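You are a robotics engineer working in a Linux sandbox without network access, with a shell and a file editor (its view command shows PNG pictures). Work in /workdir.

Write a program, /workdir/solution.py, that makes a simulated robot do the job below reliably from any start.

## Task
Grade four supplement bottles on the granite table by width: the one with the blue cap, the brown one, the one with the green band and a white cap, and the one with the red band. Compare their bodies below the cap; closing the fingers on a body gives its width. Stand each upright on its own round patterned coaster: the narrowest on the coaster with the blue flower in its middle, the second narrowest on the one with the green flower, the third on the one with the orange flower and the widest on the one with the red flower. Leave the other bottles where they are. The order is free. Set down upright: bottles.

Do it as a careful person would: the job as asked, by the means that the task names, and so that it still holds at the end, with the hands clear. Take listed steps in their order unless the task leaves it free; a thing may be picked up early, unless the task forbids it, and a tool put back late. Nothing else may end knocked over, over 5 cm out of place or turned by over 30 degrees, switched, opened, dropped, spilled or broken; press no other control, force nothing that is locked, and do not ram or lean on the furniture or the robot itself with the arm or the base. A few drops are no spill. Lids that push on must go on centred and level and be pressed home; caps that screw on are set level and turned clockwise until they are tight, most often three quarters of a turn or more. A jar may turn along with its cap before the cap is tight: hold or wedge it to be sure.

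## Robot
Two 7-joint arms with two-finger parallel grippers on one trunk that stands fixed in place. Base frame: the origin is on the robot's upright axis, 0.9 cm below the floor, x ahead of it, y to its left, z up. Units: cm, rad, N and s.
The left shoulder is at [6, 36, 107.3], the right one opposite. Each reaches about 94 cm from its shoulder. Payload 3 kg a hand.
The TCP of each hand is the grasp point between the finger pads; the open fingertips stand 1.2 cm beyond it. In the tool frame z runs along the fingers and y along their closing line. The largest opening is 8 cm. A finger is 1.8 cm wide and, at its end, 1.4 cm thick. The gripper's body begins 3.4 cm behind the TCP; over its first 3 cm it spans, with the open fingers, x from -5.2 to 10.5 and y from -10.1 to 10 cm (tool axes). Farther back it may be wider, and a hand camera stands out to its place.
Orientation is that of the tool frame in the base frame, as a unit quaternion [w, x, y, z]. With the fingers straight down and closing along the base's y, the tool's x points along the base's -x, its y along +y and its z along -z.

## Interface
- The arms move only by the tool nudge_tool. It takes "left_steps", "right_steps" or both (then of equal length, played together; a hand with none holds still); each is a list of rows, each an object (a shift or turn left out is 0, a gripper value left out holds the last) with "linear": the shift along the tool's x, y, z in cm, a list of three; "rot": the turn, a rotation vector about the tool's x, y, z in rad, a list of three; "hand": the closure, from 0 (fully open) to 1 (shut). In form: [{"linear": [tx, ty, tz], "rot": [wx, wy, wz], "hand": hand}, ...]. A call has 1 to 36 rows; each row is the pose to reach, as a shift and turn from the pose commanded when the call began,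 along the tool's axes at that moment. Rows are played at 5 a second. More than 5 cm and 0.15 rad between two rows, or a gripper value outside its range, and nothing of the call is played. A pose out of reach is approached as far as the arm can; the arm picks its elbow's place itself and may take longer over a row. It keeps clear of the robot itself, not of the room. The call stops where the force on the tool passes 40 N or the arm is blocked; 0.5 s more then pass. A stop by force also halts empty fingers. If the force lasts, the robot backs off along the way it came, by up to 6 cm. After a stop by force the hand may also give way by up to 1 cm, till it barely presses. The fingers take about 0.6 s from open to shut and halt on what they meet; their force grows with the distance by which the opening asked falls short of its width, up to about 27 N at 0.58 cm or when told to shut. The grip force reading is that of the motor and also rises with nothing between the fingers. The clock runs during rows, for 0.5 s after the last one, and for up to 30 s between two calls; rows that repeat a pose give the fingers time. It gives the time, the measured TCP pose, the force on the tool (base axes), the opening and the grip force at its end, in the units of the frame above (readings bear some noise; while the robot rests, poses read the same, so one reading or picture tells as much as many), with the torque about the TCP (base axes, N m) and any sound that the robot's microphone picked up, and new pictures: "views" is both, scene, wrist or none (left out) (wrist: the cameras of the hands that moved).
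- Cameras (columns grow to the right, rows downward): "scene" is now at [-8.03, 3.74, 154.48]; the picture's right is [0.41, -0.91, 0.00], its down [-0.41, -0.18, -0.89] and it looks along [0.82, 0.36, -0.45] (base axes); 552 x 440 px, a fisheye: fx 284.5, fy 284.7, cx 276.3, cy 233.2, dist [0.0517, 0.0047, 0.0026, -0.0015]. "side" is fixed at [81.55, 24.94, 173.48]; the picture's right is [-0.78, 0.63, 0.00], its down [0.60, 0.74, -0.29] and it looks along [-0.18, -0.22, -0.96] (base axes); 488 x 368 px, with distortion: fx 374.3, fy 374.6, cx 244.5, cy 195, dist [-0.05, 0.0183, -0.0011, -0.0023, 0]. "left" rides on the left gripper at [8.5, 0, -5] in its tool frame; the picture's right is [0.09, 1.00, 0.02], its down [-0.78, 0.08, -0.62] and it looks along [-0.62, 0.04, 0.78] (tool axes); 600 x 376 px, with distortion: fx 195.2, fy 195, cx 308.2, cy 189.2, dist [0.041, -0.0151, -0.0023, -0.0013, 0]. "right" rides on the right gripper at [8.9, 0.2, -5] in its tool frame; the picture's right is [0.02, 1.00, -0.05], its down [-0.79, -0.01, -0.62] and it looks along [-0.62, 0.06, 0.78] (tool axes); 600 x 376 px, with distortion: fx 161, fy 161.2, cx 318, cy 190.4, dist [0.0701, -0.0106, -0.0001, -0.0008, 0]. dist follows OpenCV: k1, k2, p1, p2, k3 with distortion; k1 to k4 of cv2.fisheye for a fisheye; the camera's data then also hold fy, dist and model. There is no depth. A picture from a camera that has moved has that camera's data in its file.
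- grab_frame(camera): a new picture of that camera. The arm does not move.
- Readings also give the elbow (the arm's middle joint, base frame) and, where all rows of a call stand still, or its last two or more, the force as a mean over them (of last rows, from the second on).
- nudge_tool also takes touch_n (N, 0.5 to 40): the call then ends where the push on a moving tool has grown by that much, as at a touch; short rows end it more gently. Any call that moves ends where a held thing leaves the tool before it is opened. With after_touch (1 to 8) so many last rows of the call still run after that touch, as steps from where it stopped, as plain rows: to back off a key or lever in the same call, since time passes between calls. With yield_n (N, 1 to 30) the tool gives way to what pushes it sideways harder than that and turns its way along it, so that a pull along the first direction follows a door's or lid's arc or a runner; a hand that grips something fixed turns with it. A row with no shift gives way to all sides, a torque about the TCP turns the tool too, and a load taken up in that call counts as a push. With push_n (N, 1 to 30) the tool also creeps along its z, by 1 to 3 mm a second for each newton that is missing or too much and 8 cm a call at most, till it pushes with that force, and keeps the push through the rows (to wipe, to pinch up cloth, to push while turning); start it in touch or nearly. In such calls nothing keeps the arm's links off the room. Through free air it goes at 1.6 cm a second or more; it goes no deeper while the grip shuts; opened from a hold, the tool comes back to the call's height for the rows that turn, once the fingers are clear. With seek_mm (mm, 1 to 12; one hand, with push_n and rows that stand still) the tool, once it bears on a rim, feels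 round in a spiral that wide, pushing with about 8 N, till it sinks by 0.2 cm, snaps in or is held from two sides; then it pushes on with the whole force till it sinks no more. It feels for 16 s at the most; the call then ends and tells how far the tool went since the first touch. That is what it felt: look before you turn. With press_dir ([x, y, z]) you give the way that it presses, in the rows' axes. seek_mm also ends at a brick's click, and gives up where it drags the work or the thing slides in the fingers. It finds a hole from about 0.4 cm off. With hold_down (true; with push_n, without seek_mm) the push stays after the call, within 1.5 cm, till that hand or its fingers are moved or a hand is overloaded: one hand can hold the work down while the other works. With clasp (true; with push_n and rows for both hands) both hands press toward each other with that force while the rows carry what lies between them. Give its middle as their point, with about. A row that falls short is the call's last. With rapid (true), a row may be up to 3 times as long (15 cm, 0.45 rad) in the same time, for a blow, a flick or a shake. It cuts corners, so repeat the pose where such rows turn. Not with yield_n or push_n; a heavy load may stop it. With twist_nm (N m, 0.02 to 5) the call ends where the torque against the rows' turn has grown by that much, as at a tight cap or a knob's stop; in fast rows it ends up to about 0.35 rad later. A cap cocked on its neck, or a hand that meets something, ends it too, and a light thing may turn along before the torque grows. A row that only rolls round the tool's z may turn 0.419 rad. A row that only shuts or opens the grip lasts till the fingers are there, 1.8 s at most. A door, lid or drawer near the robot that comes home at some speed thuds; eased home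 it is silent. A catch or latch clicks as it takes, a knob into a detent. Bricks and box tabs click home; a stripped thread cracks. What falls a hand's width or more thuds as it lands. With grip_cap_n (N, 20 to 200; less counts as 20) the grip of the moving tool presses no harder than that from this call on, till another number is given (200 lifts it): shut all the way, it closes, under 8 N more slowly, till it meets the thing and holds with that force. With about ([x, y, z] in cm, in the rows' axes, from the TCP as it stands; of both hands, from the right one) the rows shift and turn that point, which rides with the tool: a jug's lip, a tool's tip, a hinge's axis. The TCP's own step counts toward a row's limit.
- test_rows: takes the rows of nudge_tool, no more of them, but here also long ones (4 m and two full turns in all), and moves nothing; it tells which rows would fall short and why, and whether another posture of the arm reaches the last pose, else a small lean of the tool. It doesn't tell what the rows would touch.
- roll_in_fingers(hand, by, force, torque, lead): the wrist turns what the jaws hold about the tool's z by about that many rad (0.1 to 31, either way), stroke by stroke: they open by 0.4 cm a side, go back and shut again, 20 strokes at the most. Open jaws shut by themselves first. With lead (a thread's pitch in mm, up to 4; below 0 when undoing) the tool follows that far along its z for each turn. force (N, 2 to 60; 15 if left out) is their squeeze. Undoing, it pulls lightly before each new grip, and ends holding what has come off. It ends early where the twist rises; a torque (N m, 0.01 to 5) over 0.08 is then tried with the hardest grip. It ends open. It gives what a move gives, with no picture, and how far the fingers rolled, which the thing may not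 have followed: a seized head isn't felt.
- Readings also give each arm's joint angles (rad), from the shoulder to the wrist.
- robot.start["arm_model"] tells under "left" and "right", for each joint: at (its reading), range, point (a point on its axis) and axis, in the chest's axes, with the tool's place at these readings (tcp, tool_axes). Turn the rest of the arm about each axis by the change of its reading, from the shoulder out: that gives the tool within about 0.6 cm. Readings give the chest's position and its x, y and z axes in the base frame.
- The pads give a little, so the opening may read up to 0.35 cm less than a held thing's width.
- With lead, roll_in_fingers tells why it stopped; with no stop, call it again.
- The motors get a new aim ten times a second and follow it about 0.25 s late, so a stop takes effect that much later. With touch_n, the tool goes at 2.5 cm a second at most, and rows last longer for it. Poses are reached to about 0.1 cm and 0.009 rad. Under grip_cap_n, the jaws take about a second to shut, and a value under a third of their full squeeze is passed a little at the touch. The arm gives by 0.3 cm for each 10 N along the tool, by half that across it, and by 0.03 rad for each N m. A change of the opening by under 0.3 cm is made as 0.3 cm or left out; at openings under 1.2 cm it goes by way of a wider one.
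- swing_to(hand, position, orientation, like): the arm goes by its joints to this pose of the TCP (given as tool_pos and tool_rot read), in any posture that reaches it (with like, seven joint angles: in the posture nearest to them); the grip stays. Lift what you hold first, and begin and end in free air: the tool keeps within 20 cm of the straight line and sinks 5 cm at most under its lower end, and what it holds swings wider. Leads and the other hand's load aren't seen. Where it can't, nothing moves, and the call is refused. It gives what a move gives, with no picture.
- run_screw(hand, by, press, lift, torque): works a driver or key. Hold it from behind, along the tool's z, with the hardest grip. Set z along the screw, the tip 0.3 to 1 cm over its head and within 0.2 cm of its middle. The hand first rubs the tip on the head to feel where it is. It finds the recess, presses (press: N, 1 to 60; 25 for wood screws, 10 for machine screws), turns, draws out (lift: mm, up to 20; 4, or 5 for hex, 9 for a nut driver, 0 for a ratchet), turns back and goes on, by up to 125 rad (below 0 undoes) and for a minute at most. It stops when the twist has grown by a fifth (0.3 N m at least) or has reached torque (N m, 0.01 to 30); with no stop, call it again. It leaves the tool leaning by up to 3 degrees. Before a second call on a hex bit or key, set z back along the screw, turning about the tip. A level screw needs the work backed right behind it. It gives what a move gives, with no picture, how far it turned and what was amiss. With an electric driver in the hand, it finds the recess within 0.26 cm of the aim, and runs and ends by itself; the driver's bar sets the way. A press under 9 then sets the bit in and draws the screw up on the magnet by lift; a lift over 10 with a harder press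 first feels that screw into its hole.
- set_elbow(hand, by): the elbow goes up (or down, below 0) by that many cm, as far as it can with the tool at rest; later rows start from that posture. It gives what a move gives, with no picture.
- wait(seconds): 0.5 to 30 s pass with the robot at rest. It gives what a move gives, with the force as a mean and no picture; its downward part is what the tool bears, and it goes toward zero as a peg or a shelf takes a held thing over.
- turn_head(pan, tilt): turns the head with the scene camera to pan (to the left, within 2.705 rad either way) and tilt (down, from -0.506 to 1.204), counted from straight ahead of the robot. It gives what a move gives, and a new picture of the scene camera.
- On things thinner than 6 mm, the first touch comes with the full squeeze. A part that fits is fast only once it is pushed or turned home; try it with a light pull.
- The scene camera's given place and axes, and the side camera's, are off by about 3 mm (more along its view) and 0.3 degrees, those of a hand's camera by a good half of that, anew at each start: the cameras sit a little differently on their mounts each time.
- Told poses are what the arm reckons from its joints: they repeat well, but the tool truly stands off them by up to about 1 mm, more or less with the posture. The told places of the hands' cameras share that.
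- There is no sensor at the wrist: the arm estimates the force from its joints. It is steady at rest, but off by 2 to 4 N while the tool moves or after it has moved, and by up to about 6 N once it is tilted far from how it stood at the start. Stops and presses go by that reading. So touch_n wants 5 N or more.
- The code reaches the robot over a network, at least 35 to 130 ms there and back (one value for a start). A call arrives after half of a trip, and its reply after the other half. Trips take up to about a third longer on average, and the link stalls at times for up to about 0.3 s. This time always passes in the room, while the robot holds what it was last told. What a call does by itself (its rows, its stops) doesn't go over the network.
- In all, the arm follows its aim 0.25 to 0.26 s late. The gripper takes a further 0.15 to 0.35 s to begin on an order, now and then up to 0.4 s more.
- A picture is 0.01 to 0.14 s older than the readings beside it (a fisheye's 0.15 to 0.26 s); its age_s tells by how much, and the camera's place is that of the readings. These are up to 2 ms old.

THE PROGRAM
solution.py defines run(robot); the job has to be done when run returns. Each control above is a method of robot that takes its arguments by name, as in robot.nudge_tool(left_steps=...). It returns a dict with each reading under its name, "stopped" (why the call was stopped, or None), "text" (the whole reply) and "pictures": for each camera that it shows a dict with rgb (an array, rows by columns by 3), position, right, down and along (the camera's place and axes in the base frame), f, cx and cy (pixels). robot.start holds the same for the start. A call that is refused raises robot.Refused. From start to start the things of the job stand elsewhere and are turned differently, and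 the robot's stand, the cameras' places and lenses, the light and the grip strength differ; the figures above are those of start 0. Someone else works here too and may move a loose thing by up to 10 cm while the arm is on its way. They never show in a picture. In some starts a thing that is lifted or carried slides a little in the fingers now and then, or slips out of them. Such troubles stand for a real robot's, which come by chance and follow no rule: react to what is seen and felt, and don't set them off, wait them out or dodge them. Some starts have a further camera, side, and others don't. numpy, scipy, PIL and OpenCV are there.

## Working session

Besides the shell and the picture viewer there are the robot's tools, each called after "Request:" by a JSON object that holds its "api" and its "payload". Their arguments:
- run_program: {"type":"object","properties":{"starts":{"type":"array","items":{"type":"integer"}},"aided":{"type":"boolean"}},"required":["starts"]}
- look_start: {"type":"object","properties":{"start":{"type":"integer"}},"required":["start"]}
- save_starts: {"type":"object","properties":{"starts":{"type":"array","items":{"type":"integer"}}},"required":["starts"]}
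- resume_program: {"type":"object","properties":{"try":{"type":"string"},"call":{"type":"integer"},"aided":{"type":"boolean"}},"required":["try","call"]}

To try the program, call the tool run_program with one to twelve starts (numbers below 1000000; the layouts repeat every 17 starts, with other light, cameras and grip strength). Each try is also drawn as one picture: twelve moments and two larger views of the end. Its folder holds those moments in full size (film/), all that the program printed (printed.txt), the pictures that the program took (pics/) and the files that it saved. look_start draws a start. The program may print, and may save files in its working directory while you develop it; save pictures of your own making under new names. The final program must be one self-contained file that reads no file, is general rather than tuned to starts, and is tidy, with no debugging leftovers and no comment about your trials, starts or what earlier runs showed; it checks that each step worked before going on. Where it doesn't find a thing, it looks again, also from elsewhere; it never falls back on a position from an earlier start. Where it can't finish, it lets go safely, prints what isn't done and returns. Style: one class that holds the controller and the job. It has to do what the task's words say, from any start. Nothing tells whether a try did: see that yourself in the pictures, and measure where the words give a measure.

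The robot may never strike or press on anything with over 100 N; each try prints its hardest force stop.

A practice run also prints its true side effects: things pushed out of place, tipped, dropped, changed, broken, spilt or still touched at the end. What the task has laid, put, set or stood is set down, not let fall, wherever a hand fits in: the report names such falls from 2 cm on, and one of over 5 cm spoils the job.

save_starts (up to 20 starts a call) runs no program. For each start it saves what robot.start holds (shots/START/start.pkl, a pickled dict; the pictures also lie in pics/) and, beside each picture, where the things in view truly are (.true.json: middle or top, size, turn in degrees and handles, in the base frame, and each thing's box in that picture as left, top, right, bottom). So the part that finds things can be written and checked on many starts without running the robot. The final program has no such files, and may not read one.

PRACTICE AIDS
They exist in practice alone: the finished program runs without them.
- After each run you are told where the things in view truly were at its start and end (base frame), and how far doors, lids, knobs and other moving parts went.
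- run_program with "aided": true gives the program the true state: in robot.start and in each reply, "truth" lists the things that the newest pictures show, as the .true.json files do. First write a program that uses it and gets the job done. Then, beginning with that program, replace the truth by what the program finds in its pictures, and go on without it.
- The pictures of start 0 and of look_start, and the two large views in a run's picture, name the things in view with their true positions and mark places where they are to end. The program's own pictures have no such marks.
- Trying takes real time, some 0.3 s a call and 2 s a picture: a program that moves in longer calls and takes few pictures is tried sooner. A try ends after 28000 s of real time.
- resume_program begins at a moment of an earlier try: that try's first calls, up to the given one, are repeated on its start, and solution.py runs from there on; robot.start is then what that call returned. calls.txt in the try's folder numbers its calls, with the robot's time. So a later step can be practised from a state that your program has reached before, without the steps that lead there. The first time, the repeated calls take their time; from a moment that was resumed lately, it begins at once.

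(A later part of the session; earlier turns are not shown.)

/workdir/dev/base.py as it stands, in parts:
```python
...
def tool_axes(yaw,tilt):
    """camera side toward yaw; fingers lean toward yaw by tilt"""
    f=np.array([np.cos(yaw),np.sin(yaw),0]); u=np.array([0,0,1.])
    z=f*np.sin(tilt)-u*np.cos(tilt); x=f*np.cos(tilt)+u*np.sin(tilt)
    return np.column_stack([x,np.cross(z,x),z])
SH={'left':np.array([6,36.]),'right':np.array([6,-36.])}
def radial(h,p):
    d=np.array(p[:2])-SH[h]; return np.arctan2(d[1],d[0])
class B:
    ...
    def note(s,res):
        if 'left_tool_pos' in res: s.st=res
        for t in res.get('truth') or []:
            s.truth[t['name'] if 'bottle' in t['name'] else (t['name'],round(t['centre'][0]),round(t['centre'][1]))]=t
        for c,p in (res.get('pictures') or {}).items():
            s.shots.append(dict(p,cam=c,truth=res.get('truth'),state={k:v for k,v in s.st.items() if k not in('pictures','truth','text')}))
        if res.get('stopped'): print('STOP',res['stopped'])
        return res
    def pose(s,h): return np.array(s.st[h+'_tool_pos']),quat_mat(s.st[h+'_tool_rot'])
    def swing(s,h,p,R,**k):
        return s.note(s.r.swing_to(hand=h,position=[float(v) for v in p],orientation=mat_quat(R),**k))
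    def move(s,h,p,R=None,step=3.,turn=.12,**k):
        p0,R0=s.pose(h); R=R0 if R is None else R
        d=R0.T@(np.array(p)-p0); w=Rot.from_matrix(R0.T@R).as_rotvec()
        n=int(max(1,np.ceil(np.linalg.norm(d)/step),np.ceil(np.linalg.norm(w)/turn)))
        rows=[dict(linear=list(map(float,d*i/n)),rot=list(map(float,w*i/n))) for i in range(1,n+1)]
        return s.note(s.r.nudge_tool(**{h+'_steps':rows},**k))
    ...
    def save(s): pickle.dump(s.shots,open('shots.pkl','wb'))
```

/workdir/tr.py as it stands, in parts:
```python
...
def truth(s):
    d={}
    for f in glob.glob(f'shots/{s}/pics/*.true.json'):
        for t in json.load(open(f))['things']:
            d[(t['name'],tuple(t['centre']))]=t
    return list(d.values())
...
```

View /workdir/m0.png

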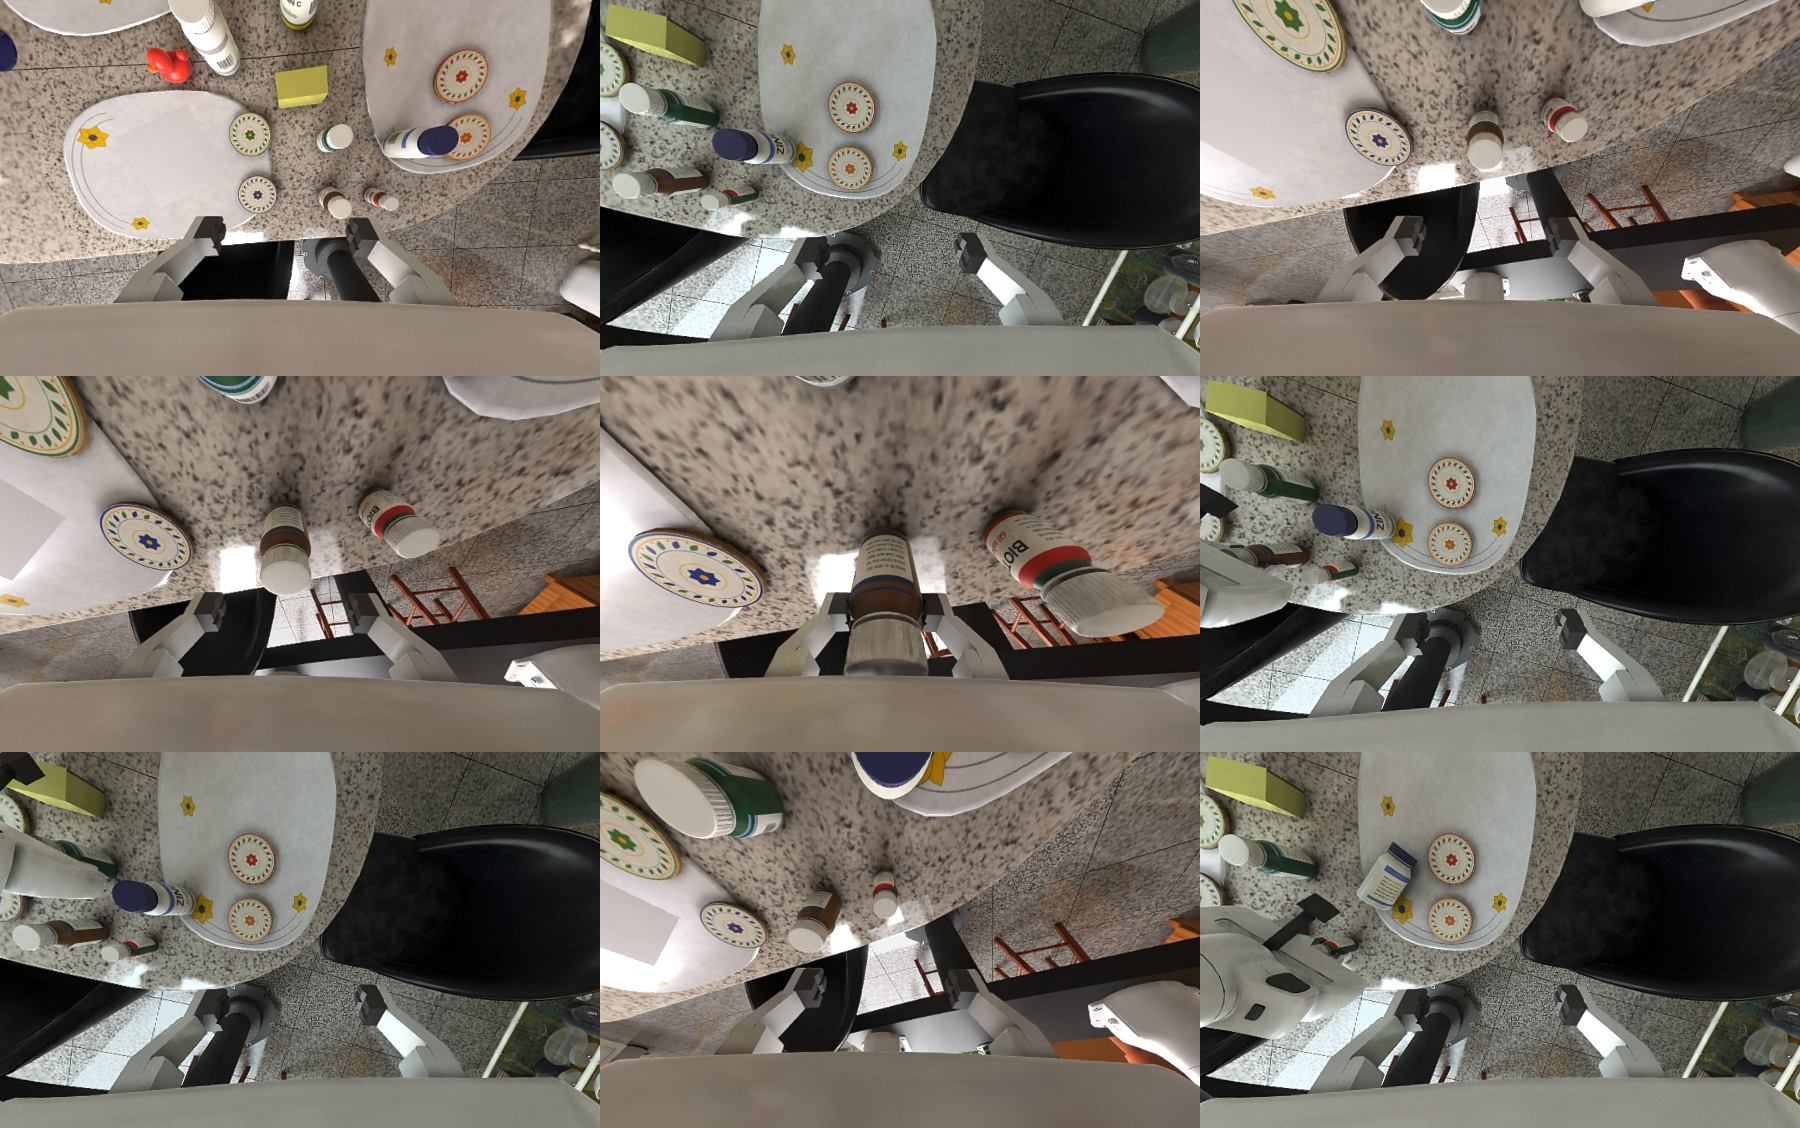

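```bash
cd /workdir; cat >> dev/base.py <<'E'
    def move2(s,goals,**k):
        D={}
        for h,(p,R) in goals.items():
            p0,R0=s.pose(h); D[h]=(R0.T@(np.array(p)-p0),Rot.from_matrix(R0.T@R).as_rotvec())
        n=int(max(max(1,np.ceil(np.linalg.norm(d)/3),np.ceil(np.linalg.norm(w)/.12)) for d,w in D.values()))
        return s.note(s.r.nudge_tool(**{h+'_steps':[dict(linear=list(map(float,d*min(i,n)/n)),rot=list(map(float,w*min(i,n)/n))) for i in range(1,n+2)] for h,(d,w) in D.items()},**k))
E
cat dev/base.py > solution.py; cat >> solution.py <<'E'
def run(robot):
    t0=time.time()
    b=B(robot)
    S=[((52,34),(52,-3),.85),((68,42),(66,5),.7),((84,32),(80,-5),.5),((83,12),(84,-25),.5),((68,22),(68,-15),.7),((52,14),(52,-23),.85)]
    for i,(l,r,t) in enumerate(S):
        g={h:([*p,103],tool_axes(radial(h,p)*.6,t)) for h,p in (('left',l),('right',r))}
        if i==0:
            for h in g: b.swing(h,*g[h],like=[0,0,0,2.1,0,.3,-3.1])
        res=b.move2(g,views='wrist')
        print([res[k] for k in ('left_tool_pos','right_tool_pos','left_joint angles','right_joint angles')])
    b.note(robot.turn_head(pan=0.05,tilt=0.72))
    b.move2({h:([*p,103],tool_axes(radial(h,p),.6)) for h,p in (('left',(60,25)),('right',(55,-40)))})
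    h='left'
    for k,name in enumerate(['fish oil bottle','magnesium bottle','biotin bottle','zinc bottle']):
        t=b.truth[name]; c=np.array(t['centre']); foot=t['foot_top_z'][0]
        if k==3 and c[1]<0:
            b.move(h,[55,42,103],tool_axes(0,.6)); h='right'
        d=np.linalg.norm(c[:2]-SH[h])
        R=tool_axes(radial(h,c),float(np.clip((d-70)/20*.75,0.1,.75)))
        r=b.move(h,[c[0],c[1],foot+15],R,views='wrist')
        print(name,c,r[h+'_tool_pos'],r[h+'_joint angles'],r[h+'_elbow'],b.truth[name]['centre'])
    b.save(); print(time.time()-t0)
E
```

```text
(no output)
```

Request:
{"api": "run_program", "payload": {"starts": [0,1,2,3,4,5,6,7,8], "aided": true}}

```text
start 0: the program ran to its end; ended at 39 s after 15 calls; force stops 0; side effects: none; picture: runs/003_start0/film.png
truly, at the start (base frame, cm): biotin bottle middle [64.2, 1.1, 80.9], turned 158.0 degrees; tile coaster middle [69.0, 27.3, 77.6], turned 112.0 degrees; fish oil bottle middle [62.4, 10.7, 81.6], turned 179.0 degrees; tile coaster middle [80.7, 25.7, 77.6], turned -36.0 degrees; magnesium bottle middle [78.6, 10.2, 81.6], turned -165.0 degrees; tile coaster middle [72.8, -17.4, 77.6], turned -90.0 degrees; zinc bottle middle [79.1, -3.2, 82.9], turned 128.0 degrees; tile coaster middle [83.1, -16.3, 77.6], turned 128.0 degrees; laminated placemat middle [75.4, 43.6, 77.1], turned -91.0 degrees; paper napkin middle [77.8, 42.9, 77.3], its own corners [[83.5, 53.5, 77.3], [67.2, 48.6, 77.3], [72.2, 32.3, 77.3], [88.5, 37.3, 77.3]], 100% lying open; toy duck middle [94.2, 37.8, 80.0], turned -179.0 degrees; laminated placemat middle [88.4, -17.5, 77.1], turned -7.0 degrees; lozenge box middle [90.6, 19.5, 79.2], turned 159.0 degrees
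truly, at the end (base frame, cm): biotin bottle middle [64.2, 1.1, 80.9], turned 158.0 degrees; tile coaster middle [69.0, 27.3, 77.6], turned 112.0 degrees; fish oil bottle middle [62.4, 10.7, 81.6], turned 179.0 degrees; tile coaster middle [80.7, 25.7, 77.6], turned -36.0 degrees; magnesium bottle middle [78.6, 10.2, 81.6], turned -165.0 degrees; tile coaster middle [72.8, -17.4, 77.6], turned -90.0 degrees; zinc bottle middle [79.1, -3.2, 82.9], turned 128.0 degrees; tile coaster middle [83.1, -16.3, 77.6], turned 128.0 degrees; laminated placemat middle [88.4, -17.5, 77.1], turned -7.0 degrees; lozenge box middle [90.6, 19.5, 79.2], turned 159.0 degrees; vitamin c bottle middle [98.4, 17.2, 83.1], turned -178.0 degrees; laminated placemat middle [75.4, 43.6, 77.1], turned -91.0 degrees; paper napkin middle [77.8, 42.9, 77.3], its own corners [[83.5, 53.5, 77.3], [67.2, 48.6, 77.3], [72.2, 32.3, 77.3], [88.5, 37.3, 77.3]], 100% lying open; fiber powder bottle middle [111.4, 10.8, 86.4], turned -173.0 degrees; calcium bottle middle [98.7, 28.1, 83.1], turned -176.0 degrees
[[51.98, 33.99, 103.05], [52.07, -2.96, 102.99], [-0.613, -0.316, 0.476, 2.878, -0.654, -0.386, -2.538], [-1.028, -0.431, 1.461, 2.468, -1.0, -0.284, -1.798]]
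[[68.06, 42.02, 103.01], [65.97, 5.0, 103.03], [-0.71, 0.136, 0.569, 2.339, -0.305, -0.01, -2.953], [-2.168, -0.398, 2.733, 1.95, -0.192, 0.141, -2.672]]
[[84.03, 32.02, 102.96], [80.01, -5.02, 103.0], [-0.328, 0.597, 0.456, 1.56, -0.447, 0.562, -2.852], [-2.292, -0.705, 2.566, 1.436, 0.422, 0.62, -3.187]]
[[82.98, 12.08, 103.06], [83.99, -25.04, 102.99], [-0.049, 0.688, 0.466, 1.408, -0.546, 0.651, -2.712], [-2.48, -0.675, 2.494, 1.513, 0.572, 0.611, -3.398]]
[[67.99, 21.92, 102.98], [67.99, -15.01, 103.03], [-0.183, 0.161, 0.323, 2.246, -0.773, 0.056, -2.396], [-1.988, -0.279, 2.365, 2.21, 0.499, 0.054, -3.363]]
[[52.03, 14.03, 102.97], [52.0, -22.93, 102.99], [0.094, -0.145, 0.213, 2.44, -2.115, 0.014, -0.977], [-0.129, -0.246, 0.485, 2.868, 0.176, -0.349, -3.098]]
fish oil bottle [62.4 10.7 81.6] [62.41, 10.74, 91.74] [0.742, 0.38, -0.33, 2.026, 0.183, 0.667, -3.26] [21.81, 25.1, 133.68] [62.4, 10.7, 81.6]
magnesium bottle [78.6 10.2 81.6] [78.66, 10.15, 91.98] [0.564, 0.756, -0.283, 1.45, 0.288, 0.714, -3.3] [30.39, 23.33, 124.89] [78.6, 10.2, 81.6]
biotin bottle [64.2  1.1 80.9] [64.21, 1.14, 91.77] [0.773, 0.527, -0.257, 1.785, 0.18, 0.74, -3.248] [23.79, 21.61, 130.61] [64.2, 1.1, 80.9]
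zinc bottle [79.1 -3.2 82.9] [79.05, -3.14, 92.38] [0.161, 0.822, 0.342, 1.388, -0.386, 0.609, -2.932] [33.62, -28.7, 123.1] [79.1, -3.2, 82.9]
56.58652949333191

start 1: the program ran to its end; ended at 33 s after 14 calls; force stops 0; side effects: none; picture: runs/003_start1/film.png
truly, at the start (base frame, cm): biotin bottle middle [62.8, 6.6, 80.4], turned 171.0 degrees; tile coaster middle [66.9, 31.9, 77.1], turned -140.0 degrees; fish oil bottle middle [63.8, 16.0, 81.2], turned 175.0 degrees; tile coaster middle [80.1, 31.0, 77.1], turned 107.0 degrees; magnesium bottle middle [76.2, 14.7, 81.1], turned 166.0 degrees; tile coaster middle [71.9, -12.4, 77.1], turned 163.0 degrees; zinc bottle middle [72.9, 1.1, 82.4], turned 39.0 degrees; tile coaster middle [83.5, -11.1, 77.1], turned 166.0 degrees; laminated placemat middle [86.9, -10.0, 76.6], turned 3.0 degrees; laminated placemat middle [75.4, 49.4, 76.6], turned -93.0 degrees; paper napkin middle [77.8, 48.6, 76.8], its own corners [[83.9, 59.0, 76.8], [67.5, 54.7, 76.8], [71.8, 38.2, 76.8], [88.2, 42.6, 76.8]], 100% lying open
truly, at the end (base frame, cm): biotin bottle middle [62.8, 6.6, 80.4], turned 171.0 degrees; tile coaster middle [66.9, 31.9, 77.1], turned -140.0 degrees; fish oil bottle middle [63.8, 16.0, 81.2], turned 175.0 degrees; tile coaster middle [80.1, 31.0, 77.1], turned 107.0 degrees; magnesium bottle middle [76.2, 14.7, 81.1], turned 166.0 degrees; tile coaster middle [71.9, -12.4, 77.1], turned 163.0 degrees; zinc bottle middle [72.9, 1.1, 82.4], turned 39.0 degrees; tile coaster middle [83.5, -11.1, 77.1], turned 166.0 degrees; laminated placemat middle [86.9, -10.0, 76.6], turned 3.0 degrees; lozenge box middle [86.5, 19.3, 79.1], turned 178.0 degrees; vitamin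 c bottle middle [100.7, 17.6, 82.6], turned -145.0 degrees; calcium bottle middle [95.2, 33.0, 82.6], turned -173.0 degrees; fiber powder bottle middle [110.4, 13.1, 85.9], turned -115.0 degrees
[[51.96, 34.08, 102.98], [51.95, -2.91, 103.01], [-0.646, -0.316, 0.497, 2.878, -0.682, -0.4, -2.52], [-1.026, -0.44, 1.457, 2.466, -1.021, -0.293, -1.782]]
[[67.9, 42.02, 102.99], [65.95, 4.95, 102.94], [-0.677, 0.129, 0.534, 2.346, -0.311, -0.019, -2.934], [-2.166, -0.398, 2.731, 1.948, -0.18, 0.154, -2.681]]
[[84.05, 31.92, 103.05], [80.04, -5.1, 103.08], [-0.316, 0.595, 0.445, 1.557, -0.442, 0.565, -2.857], [-2.292, -0.7, 2.566, 1.443, 0.431, 0.613, -3.197]]
[[82.87, 12.03, 103.07], [83.9, -24.97, 103.04], [-0.044, 0.684, 0.459, 1.412, -0.536, 0.649, -2.716], [-2.475, -0.674, 2.487, 1.517, 0.581, 0.611, -3.402]]
[[67.98, 22.05, 102.93], [68.07, -14.95, 103.05], [-0.18, 0.161, 0.318, 2.25, -0.763, 0.047, -2.414], [-1.957, -0.291, 2.332, 2.206, 0.49, 0.059, -3.346]]
[[52.07, 13.99, 103.11], [52.01, -22.99, 102.88], [0.106, -0.143, 0.199, 2.438, -2.105, 0.01, -0.997], [-0.105, -0.241, 0.45, 2.869, 0.148, -0.351, -3.091]]
fish oil bottle [63.8 16.  81.2] [63.79, 16.01, 91.38] [0.702, 0.375, -0.375, 2.058, 0.216, 0.644, -3.288] [22.32, 26.19, 133.89] [63.8, 16.0, 81.2]
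magnesium bottle [76.2 14.7 81.1] [76.24, 14.72, 91.43] [0.565, 0.707, -0.339, 1.518, 0.288, 0.84, -3.304] [29.8, 24.1, 126.3] [76.2, 14.7, 81.1]
biotin bottle [62.8  6.6 80.4] [62.75, 6.58, 91.44] [0.766, 0.436, -0.304, 1.946, 0.201, 0.684, -3.271] [22.5, 23.6, 132.61] [62.8, 6.6, 80.4]
zinc bottle [72.9  1.1 82.4] [72.95, 1.08, 91.75] [0.698, 0.726, -0.272, 1.485, 0.25, 0.759, -3.278] [28.12, 20.4, 125.69] [72.9, 1.1, 82.4]
55.19136142730713

start 2: the program ran to its end; ended at 30 s after 14 calls; force stops 0; side effects: none; picture: runs/003_start2/film.png
truly, at the start (base frame, cm): biotin bottle middle [69.6, 19.4, 80.8], turned -56.0 degrees; tile coaster middle [66.2, 40.9, 77.6], turned 174.0 degrees; fish oil bottle middle [64.8, 11.3, 81.6], turned 156.0 degrees; tile coaster middle [78.6, 42.3, 77.6], turned 33.0 degrees; magnesium bottle middle [64.1, 24.6, 81.5], turned -121.0 degrees; tile coaster middle [73.1, 2.0, 77.6], turned -64.0 degrees; zinc bottle middle [76.4, 10.8, 82.8], turned -146.0 degrees; tile coaster middle [85.6, 1.1, 77.6], turned 125.0 degrees; laminated placemat middle [88.9, -0.6, 77.0], turned -11.0 degrees
truly, at the end (base frame, cm): biotin bottle middle [69.6, 19.4, 80.8], turned -56.0 degrees; tile coaster middle [66.2, 40.9, 77.6], turned 174.0 degrees; fish oil bottle middle [64.8, 11.3, 81.6], turned 156.0 degrees; tile coaster middle [78.6, 42.3, 77.6], turned 33.0 degrees; magnesium bottle middle [64.1, 24.6, 81.5], turned -121.0 degrees; tile coaster middle [73.1, 2.0, 77.6], turned -64.0 degrees; zinc bottle middle [76.4, 10.8, 82.8], turned -146.0 degrees; tile coaster middle [85.6, 1.1, 77.6], turned 125.0 degrees; laminated placemat middle [88.9, -0.6, 77.0], turned -11.0 degrees; lozenge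 box middle [86.5, 31.3, 79.0], turned 144.0 degrees; vitamin c bottle middle [100.3, 34.4, 83.1], turned -139.0 degrees; calcium bottle middle [92.7, 43.8, 83.1], turned 178.0 degrees
[[52.0, 34.02, 103.03], [52.04, -2.99, 102.9], [-0.621, -0.314, 0.48, 2.88, -0.658, -0.394, -2.539], [-1.031, -0.433, 1.466, 2.473, -0.979, -0.291, -1.82]]
[[61.93, 38.94, 102.87], [61.36, 2.37, 103.04], [-0.438, -0.014, 0.222, 2.51, -0.862, -0.164, -2.419], [-2.033, -0.276, 2.569, 2.152, -0.525, 0.023, -2.375]]
[[83.91, 32.08, 102.99], [80.01, -5.1, 103.04], [-0.353, 0.6, 0.485, 1.564, -0.48, 0.567, -2.833], [-2.271, -0.712, 2.536, 1.435, 0.452, 0.63, -3.196]]
[[83.01, 11.96, 103.01], [83.97, -24.91, 103.09], [-0.065, 0.696, 0.492, 1.405, -0.578, 0.656, -2.69], [-2.485, -0.672, 2.501, 1.515, 0.569, 0.609, -3.402]]
[[68.0, 22.07, 103.01], [68.02, -14.99, 102.93], [-0.225, 0.162, 0.361, 2.244, -0.794, 0.061, -2.391], [-1.995, -0.281, 2.368, 2.215, 0.443, 0.045, -3.311]]
[[52.04, 13.98, 103.06], [52.02, -23.0, 103.02], [0.054, -0.141, 0.25, 2.431, -2.128, -0.002, -0.965], [-0.021, -0.236, 0.386, 2.866, 0.227, -0.349, -3.159]]
fish oil bottle [64.8 11.3 81.6] [64.86, 11.25, 91.96] [0.684, 0.426, -0.3, 1.95, 0.183, 0.689, -3.26] [23.2, 25.1, 132.8] [64.8, 11.3, 81.6]
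magnesium bottle [64.1 24.6 81.5] [64.06, 24.61, 91.74] [0.586, 0.318, -0.398, 2.133, 0.22, 0.623, -3.304] [22.0, 29.19, 134.89] [64.1, 24.6, 81.5]
biotin bottle [69.6 19.4 80.8] [69.67, 19.45, 91.77] [0.569, 0.489, -0.339, 1.859, 0.225, 0.737, -3.283] [25.79, 26.6, 131.49] [69.6, 19.4, 80.8]
zinc bottle [76.4 10.8 82.8] [76.41, 10.8, 92.2] [0.572, 0.707, -0.284, 1.501, 0.248, 0.787, -3.276] [29.6, 23.59, 126.2] [76.4, 10.8, 82.8]
46.637688875198364

start 3: the program ran to its end; ended at 40 s after 15 calls; force stops 0; side effects: none; picture: runs/003_start3/film.png
truly, at the start (base frame, cm): biotin bottle middle [87.2, 6.7, 79.3], turned -52.0 degrees; tile coaster middle [69.1, 33.8, 76.1], turned 177.0 degrees; fish oil bottle middle [62.1, 8.6, 80.1], turned -115.0 degrees; tile coaster middle [81.4, 31.9, 76.1], turned -80.0 degrees; magnesium bottle middle [70.6, 19.2, 80.0], turned 170.0 degrees; tile coaster middle [74.3, -15.5, 76.1], turned 55.0 degrees; zinc bottle middle [75.2, -2.0, 81.3], turned 127.0 degrees; tile coaster middle [86.7, -11.3, 76.1], turned -102.0 degrees; laminated placemat middle [78.3, 49.4, 75.5], turned -94.0 degrees; paper napkin middle [80.7, 48.6, 75.8], its own corners [[87.0, 58.9, 75.8], [70.5, 54.9, 75.8], [74.5, 38.4, 75.8], [91.0, 42.3, 75.8]], 100% lying open; laminated placemat middle [90.1, -13.0, 75.5], turned -1.0 degrees
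truly, at the end (base frame, cm): biotin bottle middle [87.2, 6.7, 79.3], turned -52.0 degrees; tile coaster middle [69.1, 33.8, 76.1], turned 177.0 degrees; fish oil bottle middle [62.1, 8.6, 80.1], turned -115.0 degrees; tile coaster middle [81.4, 31.9, 76.1], turned -80.0 degrees; magnesium bottle middle [70.6, 19.2, 80.0], turned 170.0 degrees; tile coaster middle [74.3, -15.5, 76.1], turned 55.0 degrees; zinc bottle middle [75.2, -2.0, 81.3], turned 127.0 degrees; tile coaster middle [86.7, -11.3, 76.1], turned -102.0 degrees; laminated placemat middle [90.1, -13.0, 75.5], turned -1.0 degrees; lozenge box middle [91.7, 20.6, 77.6], turned 176.0 degrees; vitamin c bottle middle [99.1, 19.4, 81.6], turned -174.0 degrees; laminated placemat middle [78.3, 49.4, 75.5], turned -94.0 degrees; paper napkin middle [80.7, 48.6, 75.8], its own corners [[87.0, 58.9, 75.8], [70.5, 54.9, 75.8], [74.5, 38.4, 75.8], [91.0, 42.3, 75.8]], 100% lying open; fiber powder bottle middle [109.5, 12.6, 84.8], turned -175.0 degrees; calcium bottle middle [97.8, 32.6, 81.6], turned -174.0 degrees
[[52.02, 34.07, 102.99], [51.99, -2.99, 102.97], [-0.609, -0.309, 0.464, 2.876, -0.67, -0.389, -2.534], [-1.03, -0.436, 1.461, 2.468, -1.011, -0.293, -1.787]]
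[[63.74, 39.85, 103.06], [63.58, 3.72, 103.03], [0.328, 0.009, -0.45, 2.51, -0.291, -0.127, -2.913], [-2.129, -0.33, 2.684, 2.058, -0.363, 0.086, -2.527]]
[[84.0, 32.2, 103.06], [80.02, -4.99, 103.06], [0.079, 0.541, -0.033, 1.587, -0.037, 0.506, -3.079], [-2.313, -0.695, 2.594, 1.438, 0.401, 0.614, -3.18]]
[[83.07, 12.01, 102.95], [84.02, -24.99, 103.04], [0.281, 0.639, 0.033, 1.419, -0.143, 0.6, -2.92], [-2.482, -0.675, 2.494, 1.513, 0.569, 0.609, -3.395]]
[[67.93, 22.0, 102.89], [67.97, -15.05, 103.01], [0.37, 0.145, -0.195, 2.295, -0.36, 0.003, -2.731], [-2.019, -0.269, 2.391, 2.215, 0.459, 0.051, -3.335]]
[[51.99, 13.88, 102.93], [51.95, -22.89, 103.0], [1.077, -0.213, -0.749, 2.499, -1.97, 0.168, -1.223], [-0.068, -0.241, 0.45, 2.862, 0.265, -0.342, -3.173]]
fish oil bottle [62.1  8.6 80.1] [62.08, 8.57, 90.24] [2.669, -0.7, -2.133, 1.958, -0.82, 0.831, -2.623] [30.29, 40.59, 128.63] [62.1, 8.6, 80.1]
magnesium bottle [70.6 19.2 80. ] [70.65, 19.18, 90.35] [2.597, -0.77, -2.215, 1.78, -0.785, 0.885, -2.688] [31.3, 43.6, 126.5] [70.6, 19.2, 80.0]
biotin bottle [87.2  6.7 79.3] [87.36, 6.93, 90.42] [2.861, -1.445, -1.876, 1.073, -1.623, 0.819, -2.59] [38.6, 37.29, 108.8] [87.2, 6.7, 79.3]
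zinc bottle [75.2 -2.  81.3] [75.3, -2.15, 90.77] [0.15, 0.791, 0.386, 1.457, -0.408, 0.696, -2.92] [32.99, -28.7, 124.1] [75.2, -2.0, 81.3]
56.81593298912048

start 4: the program ran to its end; ended at 33 s after 14 calls; force stops 0; side effects: none; picture: runs/003_start4/film.png
truly, at the start (base frame, cm): biotin bottle middle [70.4, 24.0, 80.3], turned 127.0 degrees; tile coaster middle [66.1, 39.4, 77.1], turned -156.0 degrees; fish oil bottle middle [64.5, 14.3, 81.1], turned 7.0 degrees; tile coaster middle [77.6, 42.0, 77.1], turned 151.0 degrees; magnesium bottle middle [62.0, 22.5, 81.0], turned -89.0 degrees; tile coaster middle [75.9, 0.2, 77.1], turned -138.0 degrees; zinc bottle middle [92.9, 13.2, 82.3], turned -97.0 degrees; tile coaster middle [89.0, 3.4, 77.1], turned 51.0 degrees; laminated placemat middle [92.2, 2.2, 76.5], turned 0.0 degrees
truly, at the end (base frame, cm): biotin bottle middle [70.4, 24.0, 80.3], turned 127.0 degrees; tile coaster middle [66.1, 39.4, 77.1], turned -156.0 degrees; fish oil bottle middle [64.5, 14.3, 81.1], turned 7.0 degrees; tile coaster middle [77.6, 42.0, 77.1], turned 151.0 degrees; magnesium bottle middle [62.0, 22.5, 81.0], turned -89.0 degrees; tile coaster middle [75.9, 0.2, 77.1], turned -138.0 degrees; zinc bottle middle [92.9, 13.2, 82.3], turned -97.0 degrees; tile coaster middle [89.0, 3.4, 77.1], turned 51.0 degrees; vitamin c bottle middle [97.2, 26.8, 82.6], turned -148.0 degrees; laminated placemat middle [92.2, 2.2, 76.5], turned 0.0 degrees; lozenge box middle [86.9, 30.8, 79.2], turned -32.0 degrees; fiber powder bottle middle [110.2, 26.7, 85.8], turned -115.0 degrees; calcium bottle middle [97.8, 42.4, 82.6], turned -163.0 degrees; toy duck middle [92.9, 54.1, 79.4], turned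 130.0 degrees
[[52.05, 34.02, 103.08], [51.99, -2.93, 103.0], [-0.616, -0.314, 0.483, 2.882, -0.632, -0.393, -2.555], [-1.023, -0.421, 1.461, 2.475, -0.979, -0.284, -1.829]]
[[68.05, 41.89, 102.96], [66.0, 4.89, 103.09], [-0.705, 0.138, 0.564, 2.339, -0.314, -0.01, -2.946], [-2.176, -0.394, 2.737, 1.95, -0.222, 0.145, -2.644]]
[[83.95, 32.07, 102.97], [79.98, -5.08, 103.0], [-0.332, 0.595, 0.459, 1.562, -0.449, 0.567, -2.854], [-2.306, -0.696, 2.585, 1.442, 0.407, 0.616, -3.178]]
[[83.03, 12.02, 103.03], [83.97, -25.01, 103.05], [-0.047, 0.688, 0.464, 1.41, -0.555, 0.644, -2.704], [-2.48, -0.675, 2.492, 1.515, 0.574, 0.609, -3.396]]
[[67.99, 22.05, 103.06], [67.93, -14.99, 102.97], [-0.206, 0.159, 0.347, 2.25, -0.744, 0.059, -2.426], [-1.991, -0.278, 2.367, 2.217, 0.456, 0.044, -3.325]]
[[52.08, 13.91, 103.0], [52.09, -23.02, 103.07], [0.086, -0.14, 0.225, 2.431, -2.143, 0.01, -0.948], [-0.017, -0.236, 0.391, 2.861, 0.255, -0.342, -3.183]]
fish oil bottle [64.5 14.3 81.1] [64.43, 14.31, 91.29] [0.682, 0.403, -0.337, 2.007, 0.195, 0.665, -3.271] [22.89, 25.78, 133.29] [64.5, 14.3, 81.1]
magnesium bottle [62.  22.5 81. ] [62.04, 22.51, 91.24] [0.607, 0.284, -0.37, 2.196, 0.194, 0.583, -3.286] [20.98, 29.18, 135.49] [62.0, 22.5, 81.0]
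biotin bottle [70.4 24.  80.3] [70.46, 24.07, 91.31] [0.536, 0.496, -0.379, 1.871, 0.262, 0.724, -3.304] [26.31, 27.5, 131.5] [70.4, 24.0, 80.3]
zinc bottle [92.9 13.2 82.3] [92.89, 13.21, 91.72] [0.398, 1.147, -0.23, 0.96, 0.396, 0.319, -3.341] [36.3, 25.28, 113.02] [92.9, 13.2, 82.3]
48.498953342437744

start 5: the program ran to its end; ended at 35 s after 14 calls; force stops 0; side effects: none; picture: runs/003_start5/film.png
truly, at the start (base frame, cm): biotin bottle middle [67.9, 21.3, 80.4], turned -52.0 degrees; tile coaster middle [66.7, 36.2, 77.1], turned -51.0 degrees; fish oil bottle middle [75.4, 16.5, 81.2], turned 47.0 degrees; tile coaster middle [79.9, 35.8, 77.1], turned -40.0 degrees; magnesium bottle middle [65.4, 3.3, 81.1], turned 83.0 degrees; tile coaster middle [77.4, -9.3, 77.1], turned -19.0 degrees; zinc bottle middle [80.4, 4.2, 82.4], turned -176.0 degrees; tile coaster middle [90.4, -5.2, 77.1], turned 91.0 degrees; laminated placemat middle [73.1, 53.2, 76.6], turned -86.0 degrees; paper napkin middle [75.6, 52.8, 76.8], its own corners [[80.2, 63.9, 76.8], [64.5, 57.5, 76.8], [71.0, 41.7, 76.8], [86.7, 48.2, 76.8]], 100% lying open
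truly, at the end (base frame, cm): biotin bottle middle [67.9, 21.3, 80.4], turned -52.0 degrees; tile coaster middle [66.7, 36.2, 77.1], turned -51.0 degrees; fish oil bottle middle [75.4, 16.5, 81.2], turned 47.0 degrees; tile coaster middle [79.9, 35.8, 77.1], turned -40.0 degrees; magnesium bottle middle [65.4, 3.3, 81.1], turned 83.0 degrees; tile coaster middle [77.4, -9.3, 77.1], turned -19.0 degrees; zinc bottle middle [80.4, 4.2, 82.4], turned -176.0 degrees; tile coaster middle [90.4, -5.2, 77.1], turned 91.0 degrees; laminated placemat middle [93.0, -6.0, 76.6], turned 2.0 degrees; lozenge box middle [91.0, 24.2, 78.8], turned 123.0 degrees; vitamin c bottle middle [100.2, 29.2, 82.7], turned -167.0 degrees; fiber powder bottle middle [110.2, 18.1, 85.9], turned -177.0 degrees; calcium bottle middle [94.9, 39.6, 82.7], turned -166.0 degrees
[[52.02, 34.05, 103.01], [52.0, -2.98, 103.03], [-0.642, -0.316, 0.503, 2.878, -0.658, -0.4, -2.531], [-1.011, -0.412, 1.454, 2.475, -0.972, -0.265, -1.843]]
[[63.84, 39.82, 102.91], [63.65, 3.69, 103.01], [0.049, 0.014, -0.176, 2.506, -0.318, -0.129, -2.896], [-2.149, -0.33, 2.7, 2.058, -0.377, 0.077, -2.517]]
[[83.98, 32.21, 102.92], [80.01, -5.0, 103.05], [0.016, 0.543, 0.04, 1.587, -0.106, 0.508, -3.039], [-2.318, -0.693, 2.601, 1.438, 0.391, 0.618, -3.171]]
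[[83.15, 11.98, 103.09], [83.94, -25.03, 102.97], [0.227, 0.641, 0.101, 1.417, -0.201, 0.599, -2.882], [-2.466, -0.681, 2.475, 1.515, 0.595, 0.614, -3.41]]
[[67.95, 22.1, 102.98], [67.99, -15.01, 103.05], [0.236, 0.143, -0.073, 2.286, -0.457, 0.014, -2.66], [-1.955, -0.29, 2.334, 2.208, 0.522, 0.054, -3.368]]
[[52.11, 13.94, 102.92], [51.99, -22.99, 102.96], [0.85, -0.173, -0.532, 2.484, -1.981, 0.117, -1.187], [-0.087, -0.244, 0.436, 2.868, 0.168, -0.34, -3.115]]
fish oil bottle [75.4 16.5 81.2] [75.34, 16.39, 91.4] [0.803, 0.771, -0.667, 1.546, 0.571, 0.916, -3.454] [28.2, 20.41, 125.4] [75.4, 16.5, 81.2]
magnesium bottle [65.4  3.3 81.1] [65.35, 3.37, 91.46] [1.075, 0.628, -0.651, 1.766, 0.51, 0.806, -3.449] [21.81, 17.41, 129.01] [65.4, 3.3, 81.1]
biotin bottle [67.9 21.3 80.4] [68.01, 21.32, 91.44] [0.929, 0.553, -0.75, 1.925, 0.538, 0.771, -3.492] [23.49, 22.0, 131.0] [67.9, 21.3, 80.4]
zinc bottle [80.4  4.2 82.4] [80.42, 4.22, 91.69] [0.819, 0.915, -0.564, 1.346, 0.675, 0.634, -3.489] [29.2, 17.61, 121.1] [80.4, 4.2, 82.4]
49.49875450134277

start 6: the program ran to its end; ended at 37 s after 15 calls; force stops 0; side effects: none; picture: runs/003_start6/film.png
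truly, at the start (base frame, cm): biotin bottle middle [70.1, 1.3, 80.3], turned -111.0 degrees; tile coaster middle [73.6, 25.4, 77.0], turned -52.0 degrees; fish oil bottle middle [84.2, 6.6, 81.1], turned -5.0 degrees; tile coaster middle [85.8, 23.3, 77.0], turned 3.0 degrees; magnesium bottle middle [69.5, 9.0, 81.0], turned -142.0 degrees; tile coaster middle [78.5, -22.6, 77.0], turned 132.0 degrees; zinc bottle middle [88.0, -9.1, 82.3], turned 110.0 degrees; tile coaster middle [92.8, -20.6, 77.0], turned -45.0 degrees; laminated placemat middle [95.5, -20.9, 76.5], turned 2.0 degrees
truly, at the end (base frame, cm): biotin bottle middle [70.1, 1.3, 80.3], turned -111.0 degrees; tile coaster middle [73.6, 25.4, 77.0], turned -52.0 degrees; fish oil bottle middle [84.2, 6.6, 81.1], turned -5.0 degrees; tile coaster middle [85.8, 23.3, 77.0], turned 3.0 degrees; magnesium bottle middle [69.5, 9.0, 81.0], turned -142.0 degrees; tile coaster middle [78.5, -22.6, 77.0], turned 132.0 degrees; zinc bottle middle [88.0, -9.1, 82.3], turned 110.0 degrees; tile coaster middle [92.8, -20.6, 77.0], turned -45.0 degrees; laminated placemat middle [95.5, -20.9, 76.5], turned 2.0 degrees; lozenge box middle [94.9, 10.5, 81.1], turned 158.0 degrees; fiber powder bottle middle [109.2, 3.2, 85.8], turned -125.0 degrees; vitamin c bottle middle [107.4, 17.9, 82.5], turned -154.0 degrees; calcium bottle middle [100.8, 24.2, 82.5], turned -139.0 degrees; laminated placemat middle [83.0, 42.0, 76.5], turned -93.0 degrees; paper napkin middle [85.5, 41.3, 76.7], its own corners [[91.5, 51.7, 76.7], [75.1, 47.2, 76.7], [79.5, 30.8, 76.7], [95.9, 35.3, 76.7]], 100% lying open
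[[52.01, 33.99, 103.01], [52.02, -3.03, 102.98], [-0.606, -0.312, 0.468, 2.878, -0.656, -0.386, -2.538], [-1.03, -0.45, 1.461, 2.473, -0.991, -0.305, -1.798]]
[[62.97, 39.44, 102.97], [63.58, 3.74, 102.92], [-0.379, 0.0, 0.202, 2.512, -0.599, -0.15, -2.653], [-2.122, -0.332, 2.679, 2.061, -0.332, 0.079, -2.553]]
[[83.94, 31.88, 102.95], [80.06, -5.14, 103.02], [-0.731, 0.876, 1.072, 1.499, -1.045, 0.803, -2.592], [-2.295, -0.705, 2.567, 1.435, 0.415, 0.625, -3.178]]
[[82.95, 11.97, 102.99], [83.99, -24.93, 103.08], [-0.38, 0.927, 1.031, 1.361, -1.103, 0.867, -2.492], [-2.484, -0.674, 2.498, 1.513, 0.576, 0.613, -3.407]]
[[67.98, 22.01, 103.0], [68.09, -14.91, 102.97], [-0.986, 0.394, 1.173, 2.168, -1.316, 0.295, -2.059], [-1.981, -0.286, 2.358, 2.206, 0.496, 0.052, -3.353]]
[[52.04, 13.96, 103.02], [51.88, -23.0, 102.97], [-0.511, -0.182, 0.84, 2.365, -2.389, -0.065, -0.614], [-0.129, -0.251, 0.476, 2.873, 0.15, -0.346, -3.082]]
fish oil bottle [84.2  6.6 81.1] [69.37, 18.02, 98.45] [-2.683, -0.578, 2.857, 1.454, -2.861, -0.572, -0.19] [28.5, 27.49, 129.41] [84.2, 6.6, 81.1]
magnesium bottle [69.5  9.  81. ] [69.24, 17.77, 98.13] [-2.674, -0.581, 2.852, 1.459, -2.857, -0.565, -0.19] [28.4, 27.31, 129.4] [69.5, 9.0, 81.0]
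biotin bottle [70.1  1.3 80.3] [69.2, 17.46, 97.95] [-2.677, -0.588, 2.857, 1.45, -2.852, -0.576, -0.197] [28.61, 27.31, 129.2] [70.1, 1.3, 80.3]
zinc bottle [88.  -9.1 82.3] [88.08, -9.2, 91.56] [0.115, 1.009, 0.288, 1.162, -0.449, 0.41, -2.897] [36.52, -30.1, 117.39] [88.0, -9.1, 82.3]
60.34947872161865

start 7: the program ran to its end; ended at 39 s after 15 calls; force stops 0; side effects: none; picture: runs/003_start7/film.png
truly, at the start (base frame, cm): biotin bottle middle [70.0, 10.4, 80.1], turned 58.0 degrees; tile coaster middle [71.9, 26.5, 76.8], turned 7.0 degrees; fish oil bottle middle [80.7, 8.7, 80.8], turned 20.0 degrees; tile coaster middle [83.9, 26.2, 76.8], turned 117.0 degrees; magnesium bottle middle [66.4, -1.3, 80.7], turned 114.0 degrees; tile coaster middle [79.1, -19.7, 76.8], turned 168.0 degrees; zinc bottle middle [81.3, -8.9, 82.0], turned -24.0 degrees; tile coaster middle [92.9, -17.9, 76.8], turned -179.0 degrees; laminated placemat middle [79.8, 44.0, 76.2], turned -90.0 degrees; paper napkin middle [82.3, 43.4, 76.5], its own corners [[87.7, 54.2, 76.5], [71.6, 48.8, 76.5], [76.9, 32.7, 76.5], [93.1, 38.0, 76.5]], 100% lying open
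truly, at the end (base frame, cm): biotin bottle middle [70.0, 10.4, 80.1], turned 58.0 degrees; tile coaster middle [71.9, 26.5, 76.8], turned 7.0 degrees; fish oil bottle middle [80.7, 8.7, 80.8], turned 20.0 degrees; tile coaster middle [83.9, 26.2, 76.8], turned 117.0 degrees; magnesium bottle middle [66.4, -1.3, 80.7], turned 114.0 degrees; tile coaster middle [79.1, -19.7, 76.8], turned 168.0 degrees; zinc bottle middle [81.3, -8.9, 82.0], turned -24.0 degrees; tile coaster middle [92.9, -17.9, 76.8], turned -179.0 degrees; laminated placemat middle [95.9, -18.2, 76.2], turned 1.0 degrees; fiber powder bottle middle [108.6, 5.4, 85.5], turned -123.0 degrees; lozenge box middle [95.9, 19.0, 78.5], turned 178.0 degrees; vitamin c bottle middle [103.1, 15.8, 82.3], turned -170.0 degrees; laminated placemat middle [79.8, 44.0, 76.2], turned -90.0 degrees; paper napkin middle [82.3, 43.4, 76.5], its own corners [[87.7, 54.2, 76.5], [71.6, 48.8, 76.5], [76.9, 32.7, 76.5], [93.1, 38.0, 76.5]], 100% lying open; calcium bottle middle [102.9, 27.9, 82.3], turned -175.0 degrees
[[51.98, 33.99, 103.03], [51.99, -3.02, 103.02], [-0.616, -0.314, 0.48, 2.882, -0.644, -0.393, -2.545], [-1.03, -0.44, 1.459, 2.468, -1.012, -0.298, -1.787]]
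[[63.0, 39.38, 102.99], [63.64, 3.59, 103.04], [0.211, -0.003, -0.363, 2.525, -0.464, -0.154, -2.78], [-2.128, -0.33, 2.681, 2.056, -0.358, 0.091, -2.532]]
[[83.99, 32.06, 103.01], [80.06, -5.01, 103.02], [-0.026, 0.545, 0.091, 1.581, -0.141, 0.517, -3.025], [-2.309, -0.696, 2.59, 1.442, 0.403, 0.607, -3.182]]
[[82.98, 12.07, 103.12], [83.99, -24.92, 102.99], [0.19, 0.635, 0.147, 1.429, -0.246, 0.595, -2.862], [-2.499, -0.667, 2.519, 1.513, 0.553, 0.611, -3.388]]
[[68.0, 21.95, 102.95], [68.0, -14.95, 102.94], [0.187, 0.145, -0.028, 2.279, -0.501, 0.023, -2.618], [-2.0, -0.279, 2.375, 2.215, 0.464, 0.04, -3.332]]
[[52.08, 14.03, 102.92], [51.92, -22.89, 103.06], [0.7, -0.159, -0.387, 2.473, -2.028, 0.087, -1.122], [-0.042, -0.243, 0.433, 2.861, 0.293, -0.335, -3.197]]
fish oil bottle [80.7  8.7 80.8] [80.67, 8.68, 90.89] [0.66, 0.846, -0.403, 1.396, 0.466, 0.627, -3.393] [30.71, 21.02, 122.6] [80.7, 8.7, 80.8]
magnesium bottle [66.4 -1.3 80.7] [66.37, -1.28, 90.99] [0.89, 0.661, -0.403, 1.618, 0.332, 0.831, -3.334] [24.51, 18.31, 127.59] [66.4, -1.3, 80.7]
biotin bottle [70.  10.4 80.1] [70.05, 10.39, 91.05] [0.78, 0.611, -0.457, 1.723, 0.365, 0.782, -3.362] [25.69, 21.6, 129.01] [70.0, 10.4, 80.1]
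zinc bottle [81.3 -8.9 82. ] [81.4, -9.1, 91.4] [0.098, 0.831, 0.318, 1.389, -0.374, 0.597, -2.937] [34.2, -30.6, 122.8] [81.3, -8.9, 82.0]
62.765477418899536

start 8: the program ran to its end; ended at 38 s after 15 calls; force stops 0; side effects: none; picture: runs/003_start8/film.png
truly, at the start (base frame, cm): biotin bottle middle [76.2, 8.6, 79.5], turned -166.0 degrees; tile coaster middle [66.4, 26.8, 76.3], turned 65.0 degrees; fish oil bottle middle [63.0, 10.0, 80.3], turned 164.0 degrees; tile coaster middle [79.9, 24.5, 76.3], turned -2.0 degrees; magnesium bottle middle [63.7, -1.7, 80.2], turned 169.0 degrees; tile coaster middle [73.6, -18.4, 76.3], turned -57.0 degrees; zinc bottle middle [78.4, -5.3, 81.5], turned -132.0 degrees; tile coaster middle [86.2, -15.0, 76.3], turned 159.0 degrees; laminated placemat middle [75.4, 42.9, 75.7], turned -92.0 degrees; paper napkin middle [77.8, 42.2, 75.9], its own corners [[83.7, 52.7, 75.9], [67.3, 48.0, 75.9], [72.0, 31.7, 75.9], [88.3, 36.3, 75.9]], 100% lying open; lozenge box middle [88.2, 11.9, 77.7], turned 147.0 degrees; calcium bottle middle [96.4, 29.0, 81.8], turned 168.0 degrees; vitamin c bottle middle [97.5, 16.2, 81.8], turned -173.0 degrees
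truly, at the end (base frame, cm): biotin bottle middle [76.2, 8.6, 79.5], turned -166.0 degrees; tile coaster middle [66.4, 26.8, 76.3], turned 65.0 degrees; fish oil bottle middle [63.0, 10.0, 80.3], turned 164.0 degrees; tile coaster middle [79.9, 24.5, 76.3], turned -2.0 degrees; magnesium bottle middle [63.7, -1.7, 80.2], turned 169.0 degrees; tile coaster middle [73.6, -18.4, 76.3], turned -57.0 degrees; zinc bottle middle [78.4, -5.3, 81.5], turned -132.0 degrees; tile coaster middle [86.2, -15.0, 76.3], turned 159.0 degrees; laminated placemat middle [90.1, -16.8, 75.7], turned -1.0 degrees; lozenge box middle [88.2, 11.9, 77.7], turned 147.0 degrees; vitamin c bottle middle [97.5, 16.2, 81.8], turned -173.0 degrees; laminated placemat middle [75.4, 42.9, 75.7], turned -92.0 degrees; paper napkin middle [77.8, 42.2, 75.9], its own corners [[83.7, 52.7, 75.9], [67.3, 48.0, 75.9], [72.0, 31.7, 75.9], [88.3, 36.3, 75.9]], 100% lying open; fiber powder bottle middle [112.6, 7.1, 85.0], turned 133.0 degrees; calcium bottle middle [96.4, 29.0, 81.8], turned 168.0 degrees
[[52.02, 34.01, 103.0], [52.07, -3.03, 102.99], [-0.641, -0.319, 0.51, 2.883, -0.634, -0.396, -2.545], [-1.031, -0.433, 1.463, 2.475, -0.977, -0.298, -1.829]]
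[[68.04, 41.99, 102.96], [66.04, 4.97, 102.99], [-0.723, 0.138, 0.578, 2.337, -0.344, -0.009, -2.92], [-2.175, -0.398, 2.74, 1.944, -0.171, 0.157, -2.691]]
[[83.91, 31.94, 103.01], [79.9, -4.99, 103.02], [-0.349, 0.6, 0.483, 1.562, -0.469, 0.571, -2.843], [-2.29, -0.698, 2.567, 1.449, 0.429, 0.609, -3.19]]
[[83.08, 11.98, 103.08], [83.98, -25.12, 103.1], [-0.061, 0.695, 0.487, 1.403, -0.571, 0.653, -2.698], [-2.478, -0.677, 2.489, 1.511, 0.578, 0.618, -3.402]]
[[67.93, 22.05, 103.06], [67.97, -14.91, 102.94], [-0.232, 0.159, 0.374, 2.251, -0.756, 0.061, -2.417], [-1.969, -0.288, 2.347, 2.211, 0.497, 0.051, -3.355]]
[[52.03, 13.96, 102.94], [51.93, -22.95, 102.94], [0.063, -0.141, 0.246, 2.431, -2.149, 0.009, -0.941], [-0.133, -0.248, 0.476, 2.869, 0.141, -0.346, -3.079]]
fish oil bottle [63.  10.  80.3] [62.95, 9.96, 90.51] [0.667, 0.415, -0.246, 2.0, 0.162, 0.649, -3.25] [23.01, 25.2, 133.01] [63.0, 10.0, 80.3]
magnesium bottle [63.7 -1.7 80.2] [63.81, -1.66, 90.56] [0.744, 0.576, -0.187, 1.724, 0.136, 0.752, -3.218] [24.7, 20.89, 129.4] [63.7, -1.7, 80.2]
biotin bottle [76.2  8.6 79.5] [76.15, 8.56, 90.35] [0.553, 0.735, -0.225, 1.497, 0.22, 0.731, -3.267] [30.1, 23.33, 125.41] [76.2, 8.6, 79.5]
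zinc bottle [78.4 -5.3 81.5] [78.33, -5.29, 90.86] [0.147, 0.81, 0.328, 1.422, -0.367, 0.646, -2.941] [33.59, -29.3, 123.52] [78.4, -5.3, 81.5]
64.18955063819885
```

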